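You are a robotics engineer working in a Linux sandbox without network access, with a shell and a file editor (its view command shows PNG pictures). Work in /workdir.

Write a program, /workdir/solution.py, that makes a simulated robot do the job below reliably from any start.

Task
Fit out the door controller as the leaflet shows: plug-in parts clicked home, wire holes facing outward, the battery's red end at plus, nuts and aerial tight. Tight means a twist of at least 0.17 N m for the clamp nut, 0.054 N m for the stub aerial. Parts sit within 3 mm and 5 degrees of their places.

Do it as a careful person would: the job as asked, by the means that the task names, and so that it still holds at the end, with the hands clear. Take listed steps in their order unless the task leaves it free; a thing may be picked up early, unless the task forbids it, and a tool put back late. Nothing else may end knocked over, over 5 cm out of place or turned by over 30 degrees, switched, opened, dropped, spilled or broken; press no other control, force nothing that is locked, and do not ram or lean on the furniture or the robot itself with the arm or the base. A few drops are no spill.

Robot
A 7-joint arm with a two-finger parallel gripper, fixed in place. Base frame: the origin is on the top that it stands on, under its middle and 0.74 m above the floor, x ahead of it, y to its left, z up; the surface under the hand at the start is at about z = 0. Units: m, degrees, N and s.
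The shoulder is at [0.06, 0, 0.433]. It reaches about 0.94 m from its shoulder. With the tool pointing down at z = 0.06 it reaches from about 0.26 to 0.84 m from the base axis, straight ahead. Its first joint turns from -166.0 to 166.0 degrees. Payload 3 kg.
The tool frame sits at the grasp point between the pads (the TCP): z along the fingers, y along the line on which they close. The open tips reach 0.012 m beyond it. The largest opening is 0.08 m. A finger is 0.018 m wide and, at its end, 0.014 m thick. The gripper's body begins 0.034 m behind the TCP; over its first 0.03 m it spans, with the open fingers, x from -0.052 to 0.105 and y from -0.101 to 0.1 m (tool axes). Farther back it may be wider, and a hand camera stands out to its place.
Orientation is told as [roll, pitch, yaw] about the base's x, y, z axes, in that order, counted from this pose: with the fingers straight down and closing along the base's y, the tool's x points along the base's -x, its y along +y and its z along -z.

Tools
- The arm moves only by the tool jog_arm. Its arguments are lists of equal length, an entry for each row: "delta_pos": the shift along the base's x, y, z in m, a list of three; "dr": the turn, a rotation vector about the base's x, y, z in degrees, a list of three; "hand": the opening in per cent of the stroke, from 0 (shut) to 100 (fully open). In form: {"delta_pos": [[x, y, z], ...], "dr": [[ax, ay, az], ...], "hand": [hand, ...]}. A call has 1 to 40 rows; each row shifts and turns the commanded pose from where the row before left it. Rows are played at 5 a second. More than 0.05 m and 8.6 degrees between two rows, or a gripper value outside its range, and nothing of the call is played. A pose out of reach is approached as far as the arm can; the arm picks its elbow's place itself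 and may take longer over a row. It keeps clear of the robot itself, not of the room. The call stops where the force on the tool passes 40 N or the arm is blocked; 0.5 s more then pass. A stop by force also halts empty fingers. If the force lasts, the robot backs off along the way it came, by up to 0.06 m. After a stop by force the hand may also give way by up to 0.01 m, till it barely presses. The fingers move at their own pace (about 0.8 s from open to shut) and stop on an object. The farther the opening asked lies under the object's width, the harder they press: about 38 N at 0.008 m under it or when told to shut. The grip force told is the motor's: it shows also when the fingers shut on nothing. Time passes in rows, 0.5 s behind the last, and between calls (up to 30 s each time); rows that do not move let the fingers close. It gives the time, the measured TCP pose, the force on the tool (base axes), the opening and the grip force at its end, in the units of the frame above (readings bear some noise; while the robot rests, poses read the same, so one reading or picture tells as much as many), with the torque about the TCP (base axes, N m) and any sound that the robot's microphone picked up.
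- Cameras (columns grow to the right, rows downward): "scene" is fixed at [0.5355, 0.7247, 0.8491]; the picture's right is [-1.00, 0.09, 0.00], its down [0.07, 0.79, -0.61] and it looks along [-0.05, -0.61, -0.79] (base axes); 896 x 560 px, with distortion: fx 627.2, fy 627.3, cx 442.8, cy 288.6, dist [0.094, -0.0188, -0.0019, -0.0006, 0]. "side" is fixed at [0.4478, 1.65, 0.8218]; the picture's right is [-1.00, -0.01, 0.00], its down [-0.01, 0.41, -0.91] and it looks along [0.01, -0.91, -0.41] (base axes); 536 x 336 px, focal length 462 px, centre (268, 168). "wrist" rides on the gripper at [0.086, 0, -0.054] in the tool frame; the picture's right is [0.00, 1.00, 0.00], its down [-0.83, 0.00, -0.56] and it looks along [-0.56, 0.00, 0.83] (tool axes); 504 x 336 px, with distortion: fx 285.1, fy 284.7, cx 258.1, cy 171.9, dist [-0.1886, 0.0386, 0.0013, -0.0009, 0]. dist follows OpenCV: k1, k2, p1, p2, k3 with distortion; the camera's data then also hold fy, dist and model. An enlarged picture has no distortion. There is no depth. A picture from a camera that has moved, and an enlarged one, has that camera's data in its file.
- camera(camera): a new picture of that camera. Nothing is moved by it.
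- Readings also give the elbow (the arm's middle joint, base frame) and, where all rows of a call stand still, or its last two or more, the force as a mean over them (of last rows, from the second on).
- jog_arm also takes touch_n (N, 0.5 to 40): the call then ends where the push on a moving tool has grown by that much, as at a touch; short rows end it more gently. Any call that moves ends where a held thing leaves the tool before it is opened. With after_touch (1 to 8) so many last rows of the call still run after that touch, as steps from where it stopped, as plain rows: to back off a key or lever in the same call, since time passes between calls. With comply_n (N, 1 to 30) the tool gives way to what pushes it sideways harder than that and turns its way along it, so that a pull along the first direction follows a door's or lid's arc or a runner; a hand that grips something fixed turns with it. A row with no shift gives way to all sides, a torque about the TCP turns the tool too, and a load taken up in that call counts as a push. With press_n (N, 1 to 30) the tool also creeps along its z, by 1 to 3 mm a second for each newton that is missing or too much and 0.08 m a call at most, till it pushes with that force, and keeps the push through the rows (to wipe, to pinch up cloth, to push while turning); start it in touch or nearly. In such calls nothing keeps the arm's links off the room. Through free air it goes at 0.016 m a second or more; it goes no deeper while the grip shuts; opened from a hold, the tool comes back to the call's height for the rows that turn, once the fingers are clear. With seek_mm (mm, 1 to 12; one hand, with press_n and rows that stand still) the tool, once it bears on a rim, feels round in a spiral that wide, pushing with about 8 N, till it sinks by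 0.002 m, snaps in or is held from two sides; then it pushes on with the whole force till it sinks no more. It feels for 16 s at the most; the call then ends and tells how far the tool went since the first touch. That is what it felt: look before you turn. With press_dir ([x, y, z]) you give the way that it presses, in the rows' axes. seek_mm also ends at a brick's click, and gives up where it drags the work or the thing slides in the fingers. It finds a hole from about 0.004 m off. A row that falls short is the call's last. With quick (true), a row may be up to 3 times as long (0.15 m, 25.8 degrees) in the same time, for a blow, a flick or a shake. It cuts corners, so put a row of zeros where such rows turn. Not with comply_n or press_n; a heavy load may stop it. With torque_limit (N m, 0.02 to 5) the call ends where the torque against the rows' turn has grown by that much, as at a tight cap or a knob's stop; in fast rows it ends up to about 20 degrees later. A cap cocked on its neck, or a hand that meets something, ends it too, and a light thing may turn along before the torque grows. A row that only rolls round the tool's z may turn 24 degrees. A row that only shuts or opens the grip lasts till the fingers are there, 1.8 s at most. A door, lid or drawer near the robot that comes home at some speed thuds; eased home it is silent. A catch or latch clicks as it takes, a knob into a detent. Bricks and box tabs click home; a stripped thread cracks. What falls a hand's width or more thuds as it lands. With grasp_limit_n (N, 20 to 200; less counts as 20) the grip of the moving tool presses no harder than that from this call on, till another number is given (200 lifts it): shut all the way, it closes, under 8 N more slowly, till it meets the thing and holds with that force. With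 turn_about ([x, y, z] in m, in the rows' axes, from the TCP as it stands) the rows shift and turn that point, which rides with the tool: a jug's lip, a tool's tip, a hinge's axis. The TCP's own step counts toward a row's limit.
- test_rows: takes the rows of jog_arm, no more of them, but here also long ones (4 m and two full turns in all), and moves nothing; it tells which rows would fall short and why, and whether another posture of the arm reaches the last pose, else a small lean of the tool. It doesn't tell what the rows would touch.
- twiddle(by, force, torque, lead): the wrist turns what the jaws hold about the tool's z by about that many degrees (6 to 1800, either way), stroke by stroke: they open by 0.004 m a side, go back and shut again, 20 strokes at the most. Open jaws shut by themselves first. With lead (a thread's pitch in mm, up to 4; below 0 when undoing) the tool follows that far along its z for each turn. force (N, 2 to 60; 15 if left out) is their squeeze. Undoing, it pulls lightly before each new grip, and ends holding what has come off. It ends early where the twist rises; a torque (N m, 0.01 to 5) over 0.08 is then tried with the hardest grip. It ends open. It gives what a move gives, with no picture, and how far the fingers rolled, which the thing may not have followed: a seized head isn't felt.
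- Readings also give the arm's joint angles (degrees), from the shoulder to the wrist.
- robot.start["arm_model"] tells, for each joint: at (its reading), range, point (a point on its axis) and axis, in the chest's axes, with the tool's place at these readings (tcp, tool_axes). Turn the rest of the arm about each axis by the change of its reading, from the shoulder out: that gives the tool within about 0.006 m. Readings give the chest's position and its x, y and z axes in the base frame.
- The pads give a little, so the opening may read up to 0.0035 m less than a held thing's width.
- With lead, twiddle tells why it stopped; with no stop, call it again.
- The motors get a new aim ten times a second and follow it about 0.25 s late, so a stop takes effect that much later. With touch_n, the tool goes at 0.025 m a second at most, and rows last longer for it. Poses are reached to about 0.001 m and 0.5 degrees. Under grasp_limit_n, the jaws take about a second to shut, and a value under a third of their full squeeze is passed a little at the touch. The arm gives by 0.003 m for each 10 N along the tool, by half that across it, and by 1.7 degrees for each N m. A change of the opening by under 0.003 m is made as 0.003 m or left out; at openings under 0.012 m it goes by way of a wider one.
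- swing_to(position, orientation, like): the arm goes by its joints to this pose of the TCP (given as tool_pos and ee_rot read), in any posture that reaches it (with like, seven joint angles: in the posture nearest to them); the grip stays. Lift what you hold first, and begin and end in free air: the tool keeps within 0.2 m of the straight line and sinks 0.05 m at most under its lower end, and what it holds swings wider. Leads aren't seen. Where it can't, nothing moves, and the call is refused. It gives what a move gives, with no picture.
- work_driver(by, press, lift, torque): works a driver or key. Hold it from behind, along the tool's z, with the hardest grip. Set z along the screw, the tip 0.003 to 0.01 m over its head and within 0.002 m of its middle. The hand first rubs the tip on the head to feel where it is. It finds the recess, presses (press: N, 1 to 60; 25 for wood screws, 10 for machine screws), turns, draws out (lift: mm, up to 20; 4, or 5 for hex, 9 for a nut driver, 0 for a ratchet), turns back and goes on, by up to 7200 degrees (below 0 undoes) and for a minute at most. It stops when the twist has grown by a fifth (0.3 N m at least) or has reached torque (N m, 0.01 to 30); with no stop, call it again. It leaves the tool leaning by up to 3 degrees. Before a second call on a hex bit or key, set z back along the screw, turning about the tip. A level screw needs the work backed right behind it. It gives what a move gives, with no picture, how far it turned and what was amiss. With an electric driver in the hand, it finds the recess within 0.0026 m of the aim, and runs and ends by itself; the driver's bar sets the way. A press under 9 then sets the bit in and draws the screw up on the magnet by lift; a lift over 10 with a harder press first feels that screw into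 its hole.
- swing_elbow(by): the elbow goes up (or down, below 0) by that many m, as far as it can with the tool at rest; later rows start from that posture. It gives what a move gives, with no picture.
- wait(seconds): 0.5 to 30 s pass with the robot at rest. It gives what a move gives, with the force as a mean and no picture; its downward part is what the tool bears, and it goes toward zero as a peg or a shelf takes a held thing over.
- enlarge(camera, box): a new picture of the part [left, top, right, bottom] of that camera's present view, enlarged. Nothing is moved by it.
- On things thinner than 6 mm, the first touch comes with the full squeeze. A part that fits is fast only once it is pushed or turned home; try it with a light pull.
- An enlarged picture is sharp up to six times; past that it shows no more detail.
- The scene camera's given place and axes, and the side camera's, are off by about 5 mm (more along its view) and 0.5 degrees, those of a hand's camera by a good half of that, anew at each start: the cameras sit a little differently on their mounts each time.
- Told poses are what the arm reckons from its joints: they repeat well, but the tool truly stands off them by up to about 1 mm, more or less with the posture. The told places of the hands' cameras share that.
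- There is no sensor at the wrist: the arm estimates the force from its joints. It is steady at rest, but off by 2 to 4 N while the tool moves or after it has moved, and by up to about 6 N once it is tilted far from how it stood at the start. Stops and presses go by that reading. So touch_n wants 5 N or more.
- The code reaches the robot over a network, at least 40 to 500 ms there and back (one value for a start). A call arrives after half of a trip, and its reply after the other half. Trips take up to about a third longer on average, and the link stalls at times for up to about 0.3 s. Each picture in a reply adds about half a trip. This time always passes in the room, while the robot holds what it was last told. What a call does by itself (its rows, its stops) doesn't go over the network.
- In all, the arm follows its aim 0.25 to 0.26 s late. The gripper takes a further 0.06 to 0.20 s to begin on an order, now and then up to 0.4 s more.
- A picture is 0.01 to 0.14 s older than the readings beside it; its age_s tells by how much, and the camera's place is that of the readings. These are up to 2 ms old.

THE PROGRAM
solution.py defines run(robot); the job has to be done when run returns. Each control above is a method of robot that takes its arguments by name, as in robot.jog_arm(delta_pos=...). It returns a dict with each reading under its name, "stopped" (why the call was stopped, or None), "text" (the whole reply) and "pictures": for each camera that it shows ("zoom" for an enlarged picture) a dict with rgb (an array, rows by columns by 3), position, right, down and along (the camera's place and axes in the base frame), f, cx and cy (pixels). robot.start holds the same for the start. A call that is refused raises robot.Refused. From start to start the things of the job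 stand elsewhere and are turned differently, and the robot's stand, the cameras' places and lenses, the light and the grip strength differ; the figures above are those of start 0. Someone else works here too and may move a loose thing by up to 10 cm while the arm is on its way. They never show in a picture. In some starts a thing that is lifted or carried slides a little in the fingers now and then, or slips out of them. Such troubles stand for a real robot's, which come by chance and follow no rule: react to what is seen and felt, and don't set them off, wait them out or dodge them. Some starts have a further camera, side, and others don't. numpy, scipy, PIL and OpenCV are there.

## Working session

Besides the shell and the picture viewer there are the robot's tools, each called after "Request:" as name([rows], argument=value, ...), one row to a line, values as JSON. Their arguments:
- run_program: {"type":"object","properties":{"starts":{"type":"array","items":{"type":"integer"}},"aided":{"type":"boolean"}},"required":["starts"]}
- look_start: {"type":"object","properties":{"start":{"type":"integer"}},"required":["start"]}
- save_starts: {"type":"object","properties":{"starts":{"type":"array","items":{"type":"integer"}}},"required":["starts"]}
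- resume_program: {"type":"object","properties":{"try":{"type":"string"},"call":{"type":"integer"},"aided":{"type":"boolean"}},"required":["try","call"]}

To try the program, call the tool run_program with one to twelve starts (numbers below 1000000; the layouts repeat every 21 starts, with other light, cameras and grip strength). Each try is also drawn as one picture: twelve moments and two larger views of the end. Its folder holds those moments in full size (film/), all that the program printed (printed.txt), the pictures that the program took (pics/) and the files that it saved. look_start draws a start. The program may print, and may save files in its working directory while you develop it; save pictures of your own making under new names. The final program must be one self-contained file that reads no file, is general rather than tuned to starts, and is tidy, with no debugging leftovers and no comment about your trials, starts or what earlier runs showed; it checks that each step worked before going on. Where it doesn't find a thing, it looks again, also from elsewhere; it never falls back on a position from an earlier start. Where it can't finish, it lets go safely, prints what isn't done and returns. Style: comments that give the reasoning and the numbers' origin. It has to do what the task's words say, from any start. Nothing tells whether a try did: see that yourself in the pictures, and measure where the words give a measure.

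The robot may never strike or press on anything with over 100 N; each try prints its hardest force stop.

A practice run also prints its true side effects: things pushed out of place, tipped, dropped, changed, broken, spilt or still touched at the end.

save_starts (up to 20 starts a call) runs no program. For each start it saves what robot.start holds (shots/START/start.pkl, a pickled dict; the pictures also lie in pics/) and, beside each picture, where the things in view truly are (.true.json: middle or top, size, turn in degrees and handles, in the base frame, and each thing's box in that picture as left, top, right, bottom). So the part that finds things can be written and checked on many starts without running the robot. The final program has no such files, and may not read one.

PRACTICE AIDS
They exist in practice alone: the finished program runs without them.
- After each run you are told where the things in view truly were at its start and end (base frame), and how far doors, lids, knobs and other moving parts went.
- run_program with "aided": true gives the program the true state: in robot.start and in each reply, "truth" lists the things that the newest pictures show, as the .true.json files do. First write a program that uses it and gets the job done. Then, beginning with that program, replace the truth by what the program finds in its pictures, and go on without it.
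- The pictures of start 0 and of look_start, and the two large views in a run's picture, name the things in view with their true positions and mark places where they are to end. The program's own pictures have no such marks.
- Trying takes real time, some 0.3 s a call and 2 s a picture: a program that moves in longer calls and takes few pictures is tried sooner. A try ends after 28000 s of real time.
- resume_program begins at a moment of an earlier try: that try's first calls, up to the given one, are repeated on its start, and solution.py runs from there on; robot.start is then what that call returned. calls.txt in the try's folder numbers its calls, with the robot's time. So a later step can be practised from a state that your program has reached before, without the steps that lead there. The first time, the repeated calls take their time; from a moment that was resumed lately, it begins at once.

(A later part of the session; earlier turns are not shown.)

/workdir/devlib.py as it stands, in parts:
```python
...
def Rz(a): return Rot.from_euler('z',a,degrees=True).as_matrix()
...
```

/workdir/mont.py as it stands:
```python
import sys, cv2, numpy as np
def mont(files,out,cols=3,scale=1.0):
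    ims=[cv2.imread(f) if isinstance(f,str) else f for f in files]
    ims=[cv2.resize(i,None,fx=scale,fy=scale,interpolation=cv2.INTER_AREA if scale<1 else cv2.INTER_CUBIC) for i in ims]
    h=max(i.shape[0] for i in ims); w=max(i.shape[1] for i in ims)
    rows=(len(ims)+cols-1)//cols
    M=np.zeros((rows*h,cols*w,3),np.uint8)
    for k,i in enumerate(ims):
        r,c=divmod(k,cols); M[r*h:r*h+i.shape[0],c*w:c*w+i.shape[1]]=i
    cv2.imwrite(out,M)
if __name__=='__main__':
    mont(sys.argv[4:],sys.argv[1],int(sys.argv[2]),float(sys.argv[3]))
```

Request:
run_program(starts=[1,3], aided=true)

```text
start 1: the program ran to its end; ended at 103 s after 105 calls; force stops 0; side effects: none; picture: runs/006_start1/film.png
truly, at the start (base frame, m): standby battery middle [0.573, -0.212, 0.036], turned -45.0 degrees; battery clamp middle [0.8, -0.225, 0.013], turned -59.0 degrees; orange terminal plug middle [0.269, 0.141, 0.02], turned -45.0 degrees; green terminal plug middle [0.144, 0.314, 0.008], turned -77.0 degrees; blue terminal plug middle [0.224, 0.224, 0.016], turned -46.0 degrees; grey terminal plug middle [0.189, 0.085, 0.016], turned -97.0 degrees; lock relay middle [0.36, 0.233, 0.019], turned 125.0 degrees; lock relay middle [0.407, 0.197, 0.019], turned 48.0 degrees; purple plug-in fuse middle [0.172, 0.243, 0.012], turned -102.0 degrees; red plug-in fuse middle [0.297, 0.178, 0.011], turned 93.0 degrees; speech card middle [0.381, 0.155, 0.024], turned -45.0 degrees; radio module middle [0.734, -0.263, 0.018], turned 110.0 degrees; clamp nut middle [0.673, -0.232, 0.016], turned -73.0 degrees; clamp nut middle [0.708, -0.332, 0.016], turned 83.0 degrees; stub aerial middle [0.728, -0.191, 0.041], turned -45.0 degrees; controller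 chassis middle [0.449, -0.046, 0.046], turned -45.0 degrees
truly, at the end (base frame, m): standby battery middle [0.573, -0.212, 0.036], turned -45.0 degrees; battery clamp middle [0.8, -0.225, 0.013], turned -59.0 degrees; orange terminal plug middle [0.269, 0.141, 0.02], turned -45.0 degrees; green terminal plug middle [0.144, 0.314, 0.008], turned -77.0 degrees; blue terminal plug middle [0.224, 0.224, 0.016], turned -46.0 degrees; grey terminal plug middle [0.189, 0.085, 0.016], turned -97.0 degrees; lock relay middle [0.36, 0.233, 0.019], turned 125.0 degrees; lock relay middle [0.407, 0.197, 0.019], turned 48.0 degrees; purple plug-in fuse middle [0.172, 0.243, 0.012], turned -102.0 degrees; red plug-in fuse middle [0.297, 0.178, 0.011], turned 93.0 degrees; speech card middle [0.381, 0.155, 0.024], turned -45.0 degrees; radio module middle [0.734, -0.263, 0.018], turned 110.0 degrees; clamp nut middle [0.673, -0.232, 0.016], turned -73.0 degrees; clamp nut middle [0.708, -0.332, 0.016], turned 83.0 degrees; stub aerial middle [0.728, -0.191, 0.041], turned -45.0 degrees; controller kit board middle [0.463, -0.032, 0.009], turned -45.0 degrees
[ 0.44897566 -0.04604311  0.        ] -45.0
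SHORT [0.29  0.003 0.186] time_s: 29.3
tool_pos: [0.3147, 0.0081, 0.1901]
ee_rot: [0.0, 0.0, -20.3]
ft_force: [-0.7, 0.2, -0.8]
ft_torque: [0.1, -0.07, 0.03]
opening: 0.0799
finger_force: 0.1
joint angles: [-57.2, -50.8, 90.0, 173.8, 85.0, 51.1, -29.0]
elbow: [-0.003, 0.2511, 0.6331]
out of reach, approached as far as the arm can: row 11 (row 11: joint 4 at its end (1 is at the shoulder); short by 0.011 m and 6.0 degrees)
joints allow a turn about the tool's z of: [140.0, -180.0]
chest position: [0.0, -0.0, 0.4328]
chest axes: [[1.0, 0.0, 0.0], [0.0, 1.0, 0.0], [0.0, 0.0, 1.0]]
SHORT [0.229 0.055 0.171] time_s: 82.6
tool_pos: [0.2893, 0.0341, 0.1858]
ee_rot: [-0.9, 7.5, 22.7]
ft_force: [1.9, 0.3, -0.2]
ft_torque: [0.14, 0.21, 0.0]
opening: 0.0799
finger_force: 0.1
joint angles: [-48.8, -63.8, 93.9, 173.7, 83.0, 66.2, -61.2]
elbow: [-0.0671, 0.2689, 0.567]
out of reach, approached as far as the arm can: row 5 (row 5: joint 4 at its end (1 is at the shoulder); short by 0.022 m and 3.0 degrees)
joints allow a turn about the tool's z of: [70.0, -140.0]
chest position: [0.0, -0.0001, 0.4328]
chest axes: [[1.0, 0.0, 0.0], [0.0, 1.0, 0.0], [0.0, 0.0, 1.0]]
SHORT [0.171 0.104 0.171] time_s: 86.2
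tool_pos: [0.2758, 0.12, 0.1707]
ee_rot: [0.1, 0.0, 30.8]
ft_force: [1.2, 0.5, 1.4]
ft_torque: [0.05, 0.2, -0.08]
opening: 0.0799
finger_force: 0.1
joint angles: [-35.8, -33.7, 94.2, 173.7, 84.9, 33.8, -55.3]
elbow: [-0.038, 0.1721, 0.6918]
out of reach, approached as far as the arm can: row 2 (row 2: joint 4 at its end (1 is at the shoulder); short by 0.035 m and 4.0 degrees)
joints allow a turn about the tool's z of: [0.0, -150.0]
chest position: [0.0, -0.0001, 0.4328]
chest axes: [[1.0, 0.0001, 0.0], [-0.0001, 1.0, 0.0], [0.0, 0.0, 1.0]]
SHORT [0.257 0.101 0.171] time_s: 97.8
tool_pos: [0.2855, 0.1011, 0.1703]
ee_rot: [-0.2, -0.1, 129.9]
ft_force: [1.8, 0.3, -0.5]
ft_torque: [0.1, 0.21, -0.1]
opening: 0.0799
finger_force: 0.1
joint angles: [-40.1, -39.2, 95.2, 173.5, 87.6, 39.1, -160.0]
elbow: [-0.0437, 0.1952, 0.6729]
out of reach, approached as far as the arm can: row 3 (row 3: joint 4 at its end (1 is at the shoulder); short by 0.028 m and 3.0 degrees)
joints allow a turn about the tool's z of: [100.0, -50.0]
chest position: [0.0, -0.0001, 0.4328]
chest axes: [[1.0, 0.0, 0.0], [0.0, 1.0, 0.0], [0.0, 0.0, 1.0]]
178.0040407180786

start 3: the program ran to its end; ended at 124 s after 103 calls; force stops 0; side effects: none; picture: runs/006_start3/film.png
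truly, at the start (base frame, m): standby battery middle [0.431, -0.071, 0.036], turned -45.0 degrees; battery clamp middle [0.377, -0.192, 0.005], turned -80.0 degrees; orange terminal plug middle [0.127, 0.283, 0.02], turned -45.0 degrees; green terminal plug middle [-0.006, 0.324, 0.016], turned 97.0 degrees; blue terminal plug middle [0.031, 0.397, 0.012], turned -34.0 degrees; grey terminal plug middle [0.069, 0.287, 0.016], turned 146.0 degrees; lock relay middle [0.06, 0.426, 0.016], turned -26.0 degrees; lock relay middle [0.215, 0.392, 0.019], turned 48.0 degrees; purple plug-in fuse middle [-0.034, 0.285, 0.011], turned -162.0 degrees; red plug-in fuse middle [0.454, 0.133, 0.011], turned -89.0 degrees; speech card middle [0.24, 0.296, 0.024], turned -45.0 degrees; radio module middle [0.623, -0.223, 0.01], turned -77.0 degrees; clamp nut middle [0.516, -0.106, 0.016], turned -45.0 degrees; clamp nut middle [0.619, -0.132, 0.016], turned -27.0 degrees; stub aerial middle [0.587, -0.05, 0.041], turned -45.0 degrees; controller kit board middle [0.322, 0.11, 0.009], turned -45.0 degrees
truly, at the end (base frame, m): standby battery middle [0.431, -0.071, 0.036], turned -45.0 degrees; battery clamp middle [0.377, -0.192, 0.005], turned -80.0 degrees; orange terminal plug middle [0.127, 0.283, 0.02], turned -45.0 degrees; green terminal plug middle [-0.006, 0.324, 0.016], turned 97.0 degrees; blue terminal plug middle [0.031, 0.397, 0.012], turned -34.0 degrees; grey terminal plug middle [0.069, 0.287, 0.016], turned 146.0 degrees; lock relay middle [0.06, 0.426, 0.016], turned -26.0 degrees; lock relay middle [0.215, 0.392, 0.019], turned 48.0 degrees; purple plug-in fuse middle [-0.034, 0.285, 0.011], turned -162.0 degrees; red plug-in fuse middle [0.454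, 0.133, 0.011], turned -89.0 degrees; speech card middle [0.24, 0.296, 0.024], turned -45.0 degrees; radio module middle [0.623, -0.223, 0.01], turned -77.0 degrees; clamp nut middle [0.516, -0.106, 0.016], turned -45.0 degrees; clamp nut middle [0.619, -0.132, 0.016], turned -27.0 degrees; stub aerial middle [0.587, -0.05, 0.041], turned -45.0 degrees; controller kit board middle [0.322, 0.11, 0.009], turned -45.0 degrees
 degrees)
joints allow a turn about the tool's z of: [100.0, 0.0]
chest position: [0.0001, -0.0, 0.4329]
chest axes: [[1.0, 0.0, 0.0], [0.0, 1.0, 0.0], [0.0, 0.0, 1.0]]
SHORT [0.138 0.305 0.171] time_s: 106.9
tool_pos: [0.223, 0.1806, 0.1919]
ee_rot: [0.1, 10.9, 64.3]
ft_force: [1.4, 0.4, 0.4]
ft_torque: [-0.05, 0.16, -0.07]
opening: 0.0796
finger_force: 0.1
joint angles: [102.4, -23.8, -69.1, 173.7, -49.4, 36.8, 18.2]
elbow: [0.157, -0.0822, 0.734]
out of reach, approached as far as the arm can: row 1 (row 1: the arm would meet the robot's body; short by 0.037 m and 4.0 degrees)
joints allow a turn about the tool's z of: [100.0, 0.0]
chest position: [0.0001, -0.0, 0.4329]
chest axes: [[1.0, 0.0, 0.0], [0.0, 1.0, 0.0], [0.0, 0.0, 1.0]]
SHORT [0.453 0.015 0.171] time_s: 108.5
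tool_pos: [0.2231, 0.1805, 0.1919]
ee_rot: [0.1, 10.9, 64.3]
ft_force: [1.3, 0.4, 0.5]
ft_torque: [-0.05, 0.17, -0.07]
opening: 0.0796
finger_force: 0.0
joint angles: [102.4, -23.8, -69.1, 173.7, -49.4, 36.8, 18.2]
elbow: [0.157, -0.0822, 0.734]
out of reach, approached as far as the arm can: row 1 (row 1: the arm would meet the robot's body; short by 0.035 m and 8.0 degrees)
joints allow a turn about the tool's z of: [100.0, 0.0]
chest position: [0.0001, -0.0, 0.4329]
chest axes: [[1.0, 0.0, 0.0], [0.0, 1.0, 0.0], [0.0, 0.0, 1.0]]
SHORT [0.201 0.193 0.171] time_s: 110.1
tool_pos: [0.2231, 0.1805, 0.1919]
ee_rot: [0.1, 10.9, 64.3]
ft_force: [1.3, 0.5, 0.4]
ft_torque: [-0.07, 0.16, -0.06]
opening: 0.0796
finger_force: 0.0
joint angles: [102.4, -23.8, -69.2, 173.7, -49.4, 36.8, 18.2]
elbow: [0.157, -0.0822, 0.734]
out of reach, approached as far as the arm can: row 1 (row 1: the arm would meet the robot's body; short by 0.003 m and 8.0 degrees)
joints allow a turn about the tool's z of: [100.0, 0.0]
chest position: [0.0001, -0.0, 0.4329]
chest axes: [[1.0, 0.0, 0.0], [0.0, 1.0, 0.0], [0.0, 0.0, 1.0]]
SHORT [0.135 0.283 0.171] time_s: 116.3
tool_pos: [0.2286, 0.2701, 0.1711]
ee_rot: [0.0, -0.1, 159.9]
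ft_force: [-0.1, 1.9, 0.3]
ft_torque: [-0.21, 0.14, 0.03]
opening: 0.0796
finger_force: 0.0
joint angles: [161.0, -8.4, -114.2, 167.4, -39.6, 11.8, -74.3]
elbow: [0.159, 0.0451, 0.741]
out of reach, approached as far as the arm can: row 2 (row 2: the arm would meet the robot's body; short by 0.024 m and 4.0 degrees)
joints allow a turn about the tool's z of: [200.0, 0.0]
chest position: [0.0001, -0.0, 0.4329]
chest axes: [[1.0, 0.0, 0.0], [0.0, 1.0, 0.0], [0.0, 0.0, 1.0]]
204.92525243759155
```

```bash
cd /workdir; ls -d runs/*
```

```text
runs/003_start1
runs/004_start0
runs/005_start7
runs/006_start1
runs/006_start3
```

```bash
cd /workdir && python3 - <<'EOF'
import pickle,cv2
from mont import mont
L=pickle.load(open('runs/006_start1/log.pkl','rb'))
print([(i,l['name']) for i,l in enumerate(L) if l['name']!='chassis'])
sel=[l for l in L if l['name']=='chassis']
mont([l['pic']['rgb'][:,:,::-1] for l in sel[6:12]+sel[24:30]],'v/m1.png',3,1.25)
sel=[l for l in L if l['name']=='finger']
mont([l['pic']['rgb'][:,:,::-1] for l in sel],'v/m2.png',3,1)
EOF
```

```text
[(0, 'finger'), (1, 'finger'), (2, 'finger'), (3, 'finger'), (4, 'finger'), (5, 'finger'), (12, 'wide'), (19, 'wide'), (26, 'wide'), (33, 'wide'), (40, 'wide'), (41, 'nests'), (42, 'nests'), (43, 'nests'), (44, 'nests'), (45, 'nests'), (46, 'nests'), (47, 'nests'), (48, 'nests'), (49, 'nests'), (50, 'nests')]
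```

View /workdir/v/m1.png

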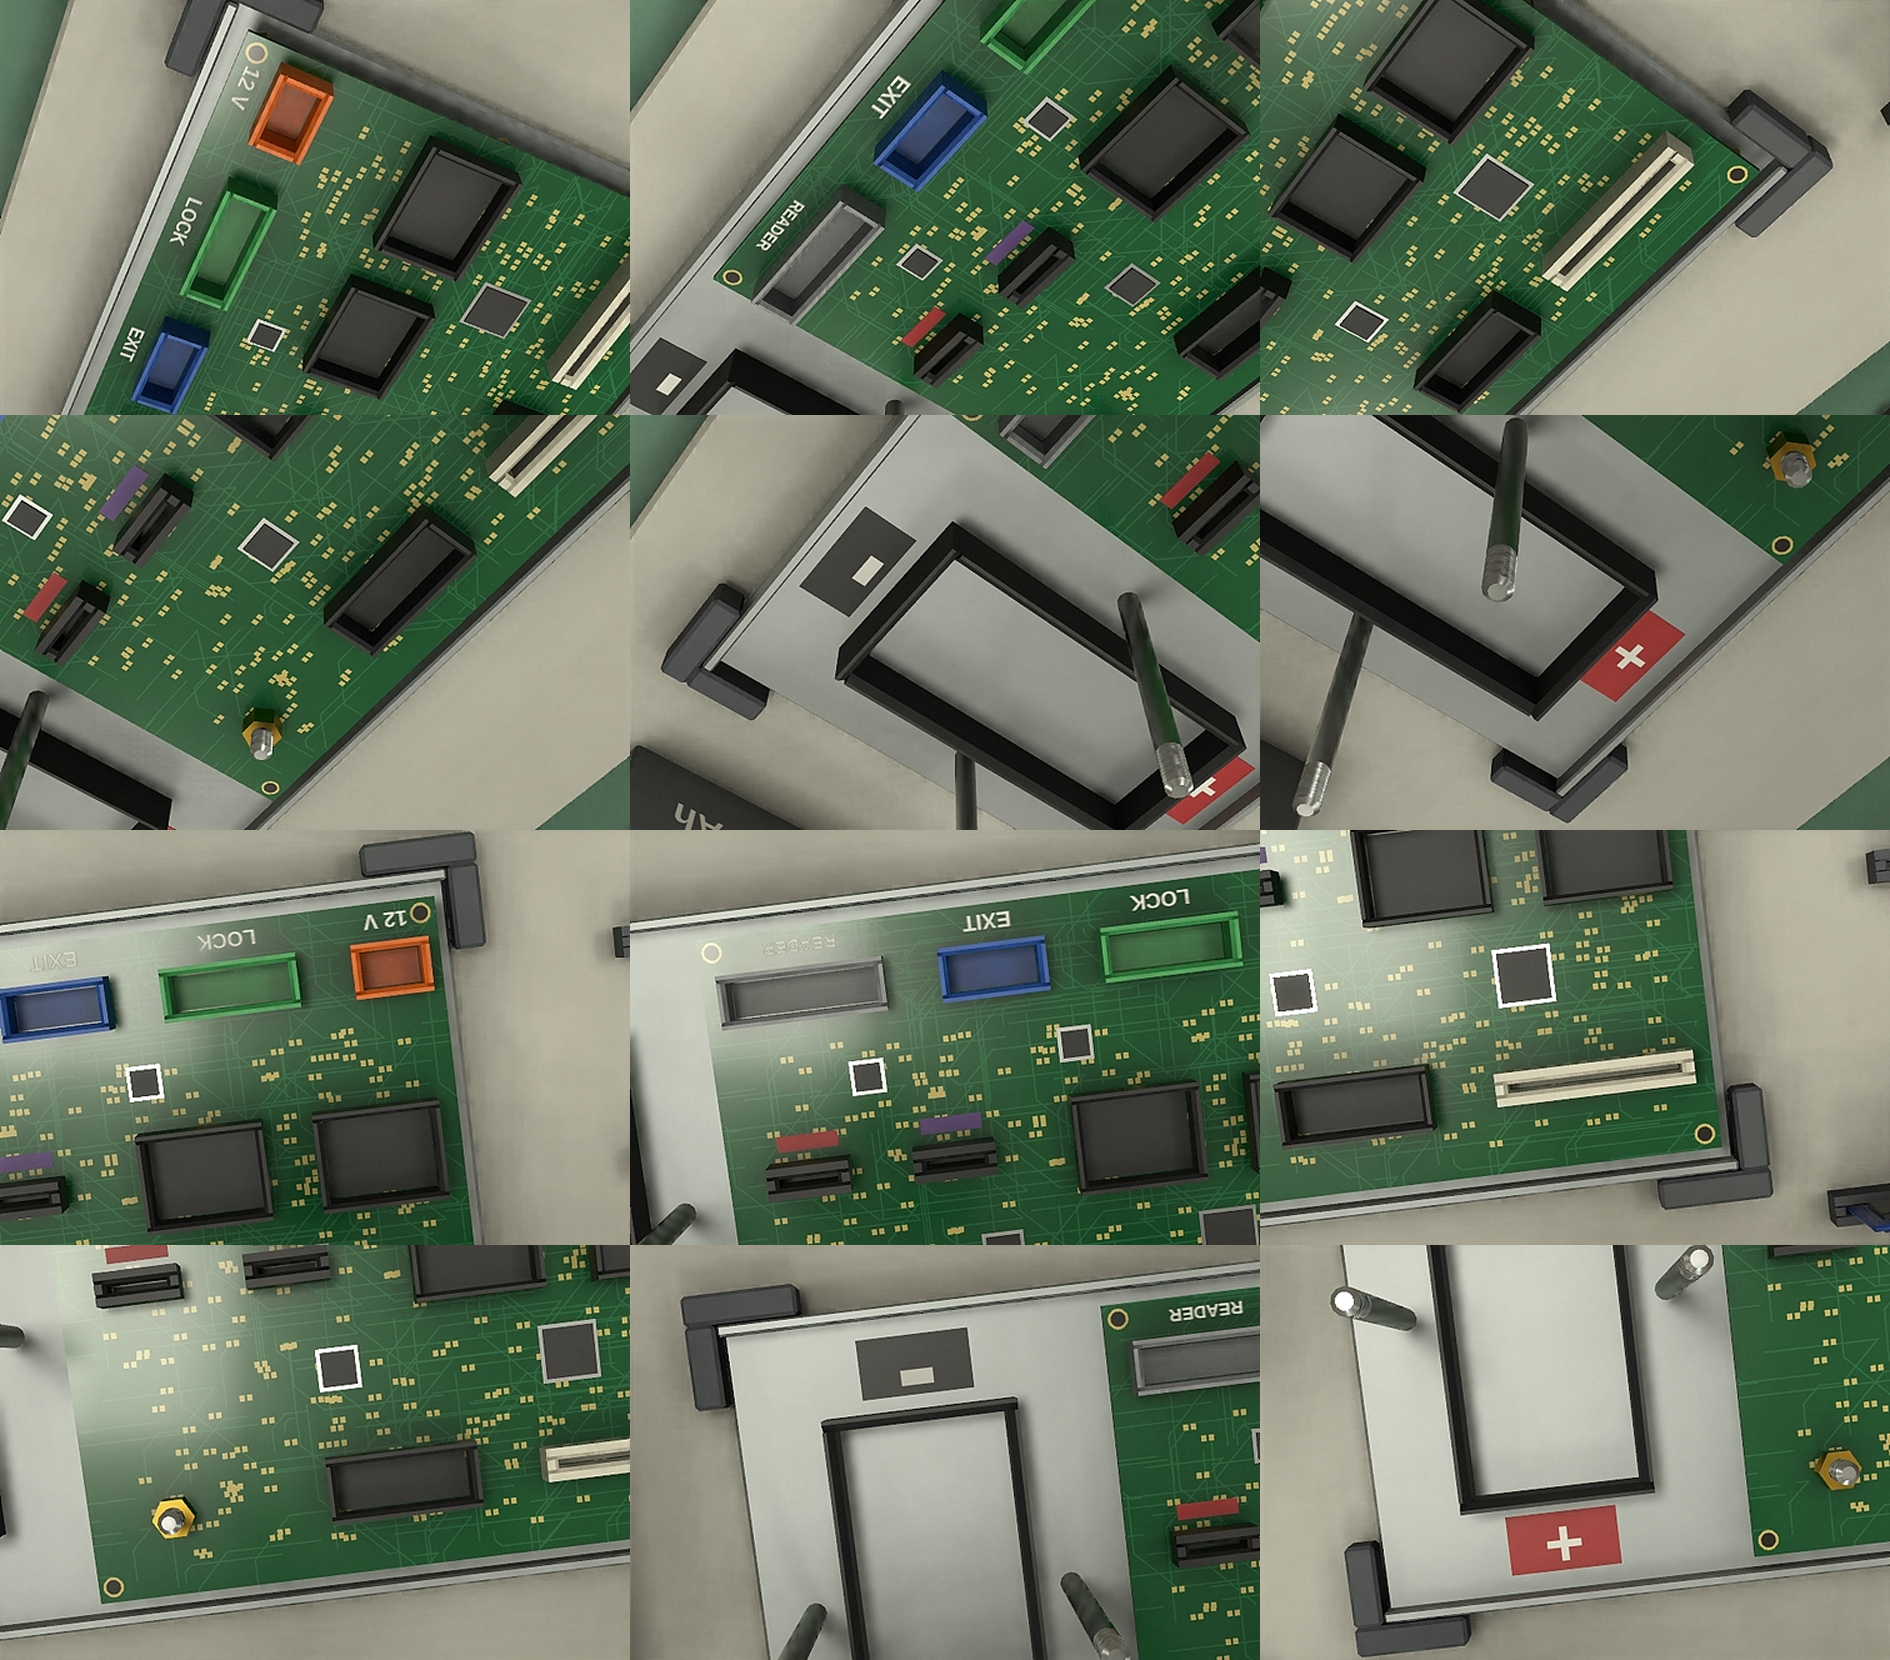

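View /workdir/v/m2.png

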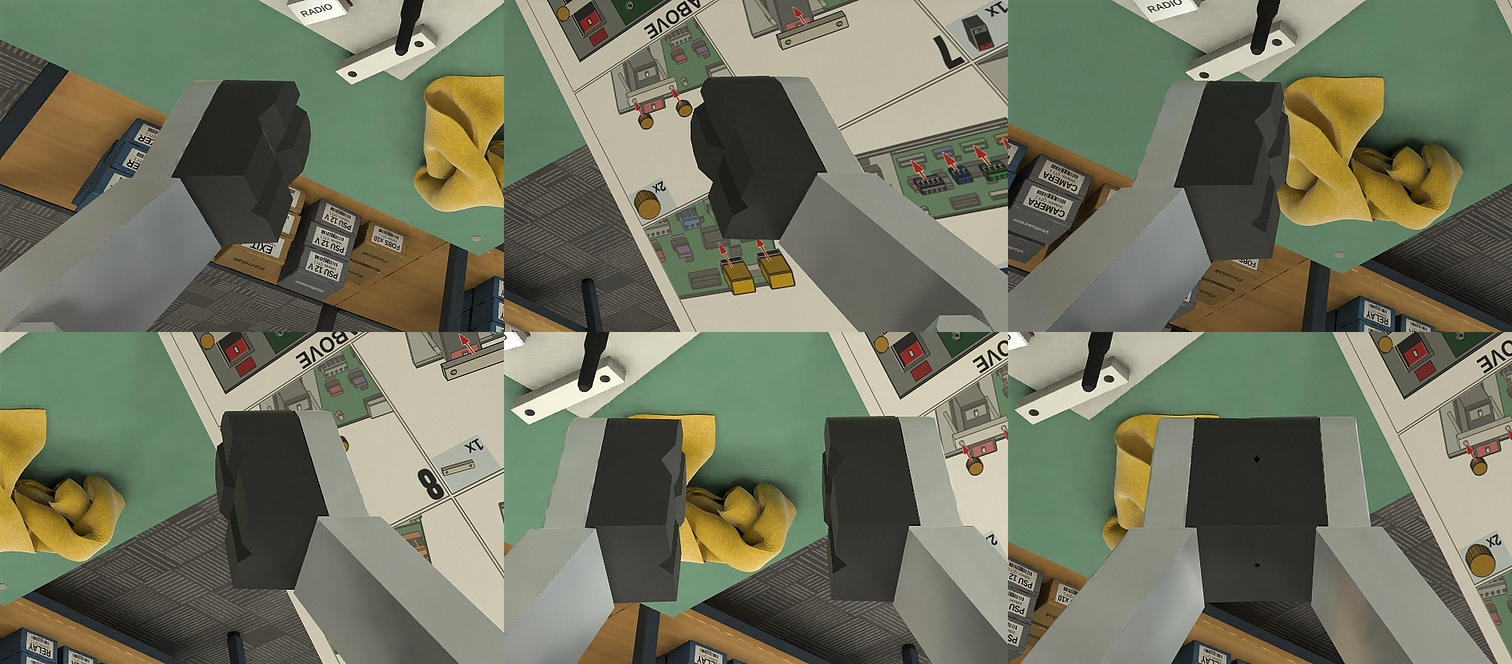

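```bash
cd /workdir && cat > ba.py <<'EOF'
import pickle,cv2,numpy as np,sys
from scipy.spatial.transform import Rotation as Rot
from scipy.optimize import least_squares
from devlib import *
def cam(pic):
    A=np.array([pic['right'],pic['down'],pic['along']]); U,_,V=np.linalg.svd(A); A=U@V
    return A,np.array(pic['position']),np.array([[pic['f'],0,pic['cx']],[0,pic['f'],pic['cy']],[0,0,1]])
def corr(A,c,x):
    # x: rotation (cam axes), shift (cam axes)
    return Rot.from_rotvec(x[:3]).as_matrix()@A, c+A.T@x[3:6]
def rect(l,A,c,K,B,o,z,res=0.0002,ext=(-0.16,0.16,-0.1,0.1)):
    W=int((ext[1]-ext[0])/res);H=int((ext[3]-ext[2])/res)
    M=np.array([[res,0,ext[0]],[0,-res,ext[3]],[0,0,z]])
    Hh=K@A@(B@M+np.outer(o-c,[0,0,1]))
    im=cv2.warpPerspective(l['pic']['rgb'],Hh,(W,H),flags=cv2.INTER_CUBIC|cv2.WARP_INVERSE_MAP)
    m=cv2.warpPerspective(np.ones(l['pic']['rgb'].shape[:2],np.uint8),Hh,(W,H),flags=cv2.INTER_NEAREST|cv2.WARP_INVERSE_MAP)
    return im,m,Hh
if __name__=='__main__':
    L=[l for l in pickle.load(open(sys.argv[1],'rb')) if l['name']=='chassis']
    o=np.array([float(sys.argv[2]),float(sys.argv[3]),0]);B=Rz(float(sys.argv[4]))
    sift=cv2.SIFT_create(1500);F=[]
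    for l in L:
        A,c,K=cam(l['pic']); im,m,Hh=rect(l,A,c,K,B,o,0.018)
        kp,d=sift.detectAndCompute(cv2.cvtColor(im,cv2.COLOR_RGB2GRAY),cv2.erode(m,np.ones((15,15))))
        xy=np.array([k.pt for k in kp]); uv=cv2.perspectiveTransform(xy[None],Hh)[0]
        F.append((xy,uv,d))
    M=[];bf=cv2.BFMatcher()
    for i in range(len(L)):
        for j in range(i):
            ms=[m for m,n in bf.knnMatch(F[i][2],F[j][2],k=2) if m.distance<0.7*n.distance and np.linalg.norm(F[i][0][m.queryIdx]-F[j][0][m.trainIdx])<60]
            if len(ms)<15: continue
            a=np.array([m.queryIdx for m in ms]);b=np.array([m.trainIdx for m in ms])
            Hm,inl=cv2.findHomography(F[i][0][a],F[j][0][b],cv2.RANSAC,1.0); inl=inl[:,0]>0
            X=F[i][0][a]*0.0002+[-0.16,0]; inl&=X[:,0]<0.03
            if inl.sum()<12: continue
            k=np.flatnonzero(inl)[:40]
            M.append((i,j,F[i][1][a[k]],F[j][1][b[k]]))
    print(len(M),'pairs')
    C=[cam(l['pic']) for l in L];n=len(L)
    def cams(x):
        out=[]
        for k,(A,c,K) in enumerate(C):
            A,c=corr(A,c,x[:6]); 
            if len(x)>9: A,c=corr(A,c,x[9+6*k:15+6*k])
            out.append((A,c,K))
        return out
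    def hit(cm,uv,x):
        A,c,K=cm; d=np.c_[uv,np.ones(len(uv))]@np.linalg.inv(K).T@A
        nrm=np.array([x[7],x[8],1]); t=((o+[0,0,x[6]]-c)@nrm)/(d@nrm); return (c+t[:,None]*d)[:,:2]
    def res(x):
        cs=cams(x); r=[(hit(cs[i],a,x)-hit(cs[j],b,x)).ravel()/1e-4 for i,j,a,b in M]
        if len(x)>9: r.append((x[9:].reshape(-1,6)/[1e-3,1e-3,1e-3,3e-4,3e-4,3e-4]).ravel()*1.0)
        return np.concatenate(r)
    x=np.zeros(9);x[6]=0.018
    s=least_squares(res,x,x_scale=1e-3,loss='soft_l1');x=s.x
    print('handeye',np.degrees(x[:3]).round(3),(x[3:7]*1000).round(2),np.degrees(x[7:9]).round(3),'rms mm',np.sqrt(np.mean(res(x)**2))/10)
    s=least_squares(res,np.r_[x,np.zeros(6*n)],x_scale=1e-3,loss='soft_l1',max_nfev=12);x=s.x
    print('handeye',np.degrees(x[:3]).round(3),(x[3:7]*1000).round(2),np.degrees(x[7:9]).round(3),'rms mm',np.sqrt(np.mean(res(x)**2))/10)
    print((x[9:].reshape(-1,6)*[57.3,57.3,57.3,1000,1000,1000]).std(0).round(3))
    cs=cams(x)
    pickle.dump((L,cs,x[:9],o,B),open(sys.argv[5],'wb'))
    st=[];
    for l,(A,c,K) in zip(L,cs):
        im,m,_=rect(l,A,c,K,B,o,x[6]); im=im.astype(np.float32); im[m==0]=np.nan; st.append(im)
    med=np.nan_to_num(np.nanmedian(st,0)).astype(np.uint8)
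    cv2.imwrite(sys.argv[5][:-4]+'.png',med[:,:,::-1])
EOF
time python3 ba.py runs/006_start1/log.pkl 0.449 -0.046 -45 v/ba1.pkl 2>&1 | grep -v -i warn; python3 ba.py runs/006_start3/log.pkl 0.308 0.095 -45 v/ba3.pkl 2>&1 | grep -v -i warn; python3 mont.py v/m1.png 1 1 v/ba1.png v/ba3.png
```

```text
185 pairs
handeye [ 0.043 -0.192  0.012] [-0.77 -0.38  4.03 19.69] [0.042 0.051] rms mm 0.19198672623834348
handeye [ 0.035 -0.245  0.003] [-1.03 -0.35  4.2  19.74] [0.024 0.05 ] rms mm 0.07420607185395592
[0.012 0.011 0.014 0.09  0.121 0.132]
real	1m11.742s
user	1m25.513s
sys	0m7.857s
[ WARN:0@0.013] global loadsave.cpp:275 findDecoder imread_('v/ba1.png'): can't open/read file: check file path/integrity
Traceback (most recent call last):
  File "/workdir/mont.py", line 12, in <module>
    mont(sys.argv[4:],sys.argv[1],int(sys.argv[2]),float(sys.argv[3]))
    ~~~~^^^^^^^^^^^^^^^^^^^^^^^^^^^^^^^^^^^^^^^^^^^^^^^^^^^^^^^^^^^^^^
  File "/workdir/mont.py", line 4, in mont
    ims=[cv2.resize(i,None,fx=scale,fy=scale,interpolation=cv2.INTER_AREA if scale<1 else cv2.INTER_CUBIC) for i in ims]
         ~~~~~~~~~~^^^^^^^^^^^^^^^^^^^^^^^^^^^^^^^^^^^^^^^^^^^^^^^^^^^^^^^^^^^^^^^^^^^^^^^^^^^^^^^^^^^^^^^
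cv2.error: OpenCV(4.12.0) /io/opencv/modules/imgproc/src/resize.cpp:4208: error: (-215:Assertion failed) !ssize.empty() in function 'resize'
```

View /workdir/v/m1.png

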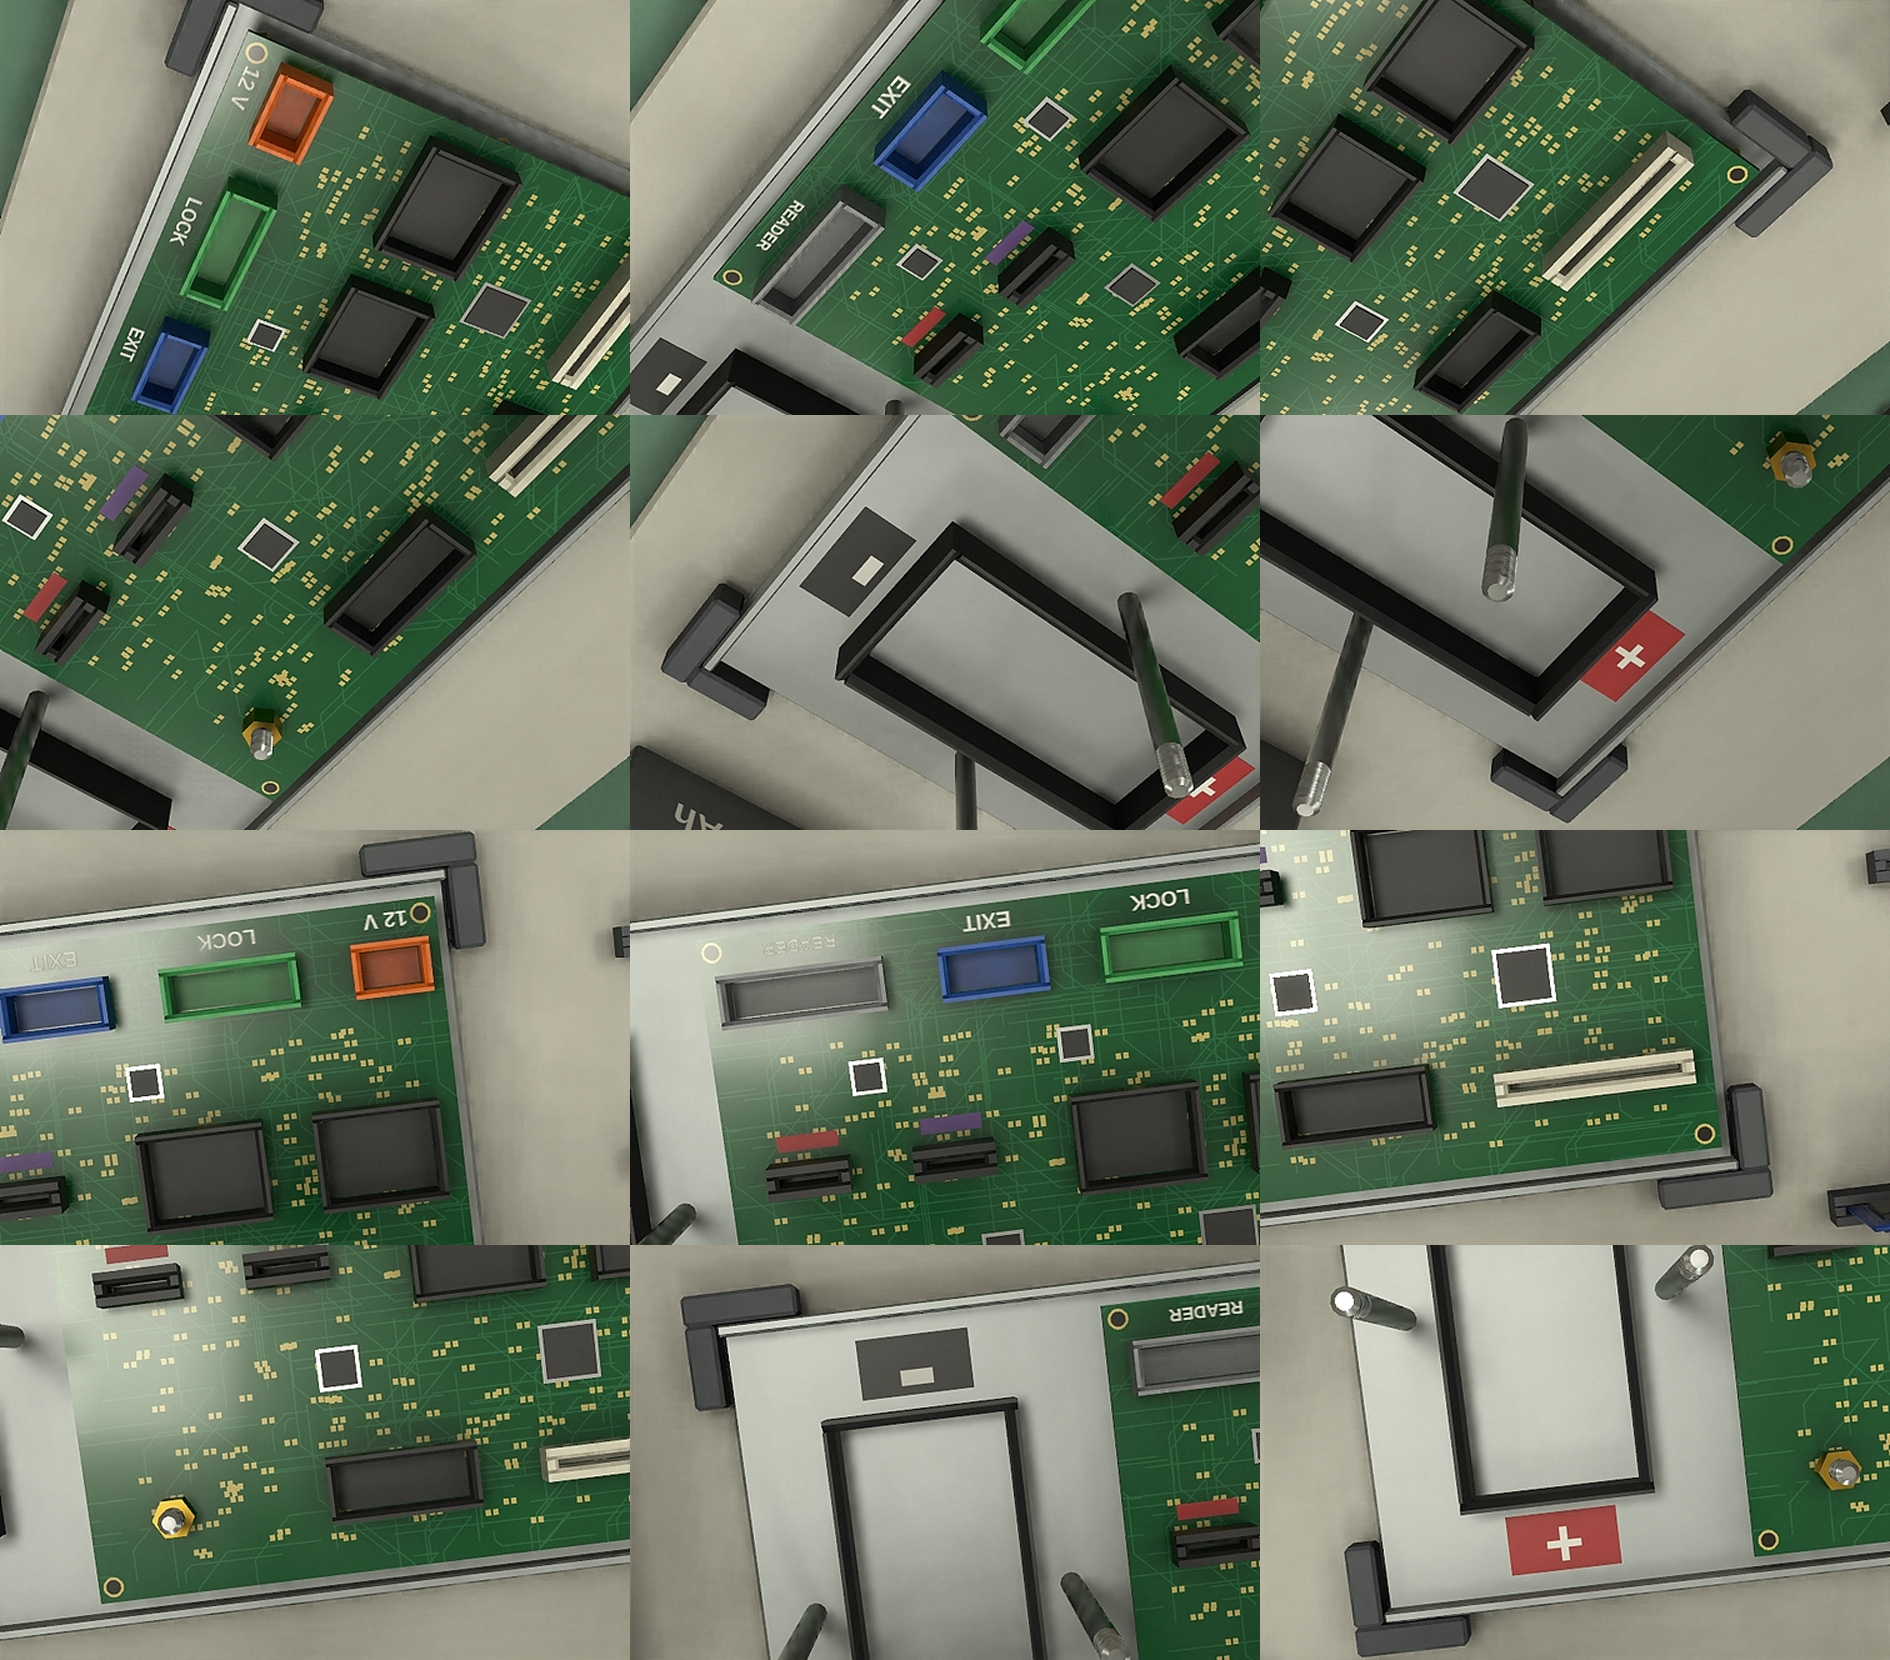

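```bash
cd /workdir && python3 - <<'EOF'
s=open('ba.py').read()
s=s[:s.index("    st=[];")]
s+='''
'''
open('ba.py','w').write(s)
EOF
cat > ortho.py <<'EOF'
from ba import *
def ortho(f,z,ext,res,grid=0.01,views=None):
    L,cs,x,o,B=pickle.load(open(f,'rb'))
    acc=0;w=0
    for k,(l,(A,c,K)) in enumerate(zip(L,cs)):
        if views is not None and k not in views: continue
        im,m,_=rect(l,A,c,K,B,o,z,res,ext); acc=acc+im.astype(np.float32)*m[...,None]; w=w+m.astype(np.float32)
    im=np.clip(255*((acc/np.maximum(w,1)[...,None])/255)**0.75,0,255).astype(np.uint8)[:,:,::-1].copy()
    for gx in np.arange(np.ceil(ext[0]/grid),ext[1]/grid):
        u=int(round((gx*grid-ext[0])/res)); cv2.line(im,(u,0),(u,10),(0,0,255)); cv2.putText(im,f'{gx*grid*1000:.0f}',(u-10,24),0,0.4,(0,0,255))
        for gy in np.arange(np.ceil(ext[2]/grid),ext[3]/grid):
            v=int(round((ext[3]-gy*grid)/res)); cv2.circle(im,(u,v),1,(0,0,255),-1)
    for gy in np.arange(np.ceil(ext[2]/grid),ext[3]/grid):
        v=int(round((ext[3]-gy*grid)/res)); cv2.putText(im,f'{gy*grid*1000:.0f}',(2,v+4),0,0.4,(0,0,255))
    return im
if __name__=='__main__':
    cv2.imwrite('v/m1.png',np.vstack([ortho('v/ba1.pkl',0.0197,(-0.16,0.16,-0.1,0.1),0.0002),ortho('v/ba3.pkl',0.0197,(-0.16,0.16,-0.1,0.1),0.0002)]))
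EOF
ls v; python3 ba.py runs/006_start3/log.pkl 0.308 0.095 -45 v/ba3.pkl; python3 ortho.py
```

```text
ba1.pkl
ba3.pkl
ba3.png
m1.png
m2.png
m3.png
185 pairs
handeye [ 0.043 -0.192  0.012] [-0.77 -0.38  4.03 19.69] [0.042 0.051] rms mm 0.19198672623834348
handeye [ 0.035 -0.245  0.003] [-1.03 -0.35  4.2  19.74] [0.024 0.05 ] rms mm 0.07420607185395592
[0.012 0.011 0.014 0.09  0.121 0.132]
```

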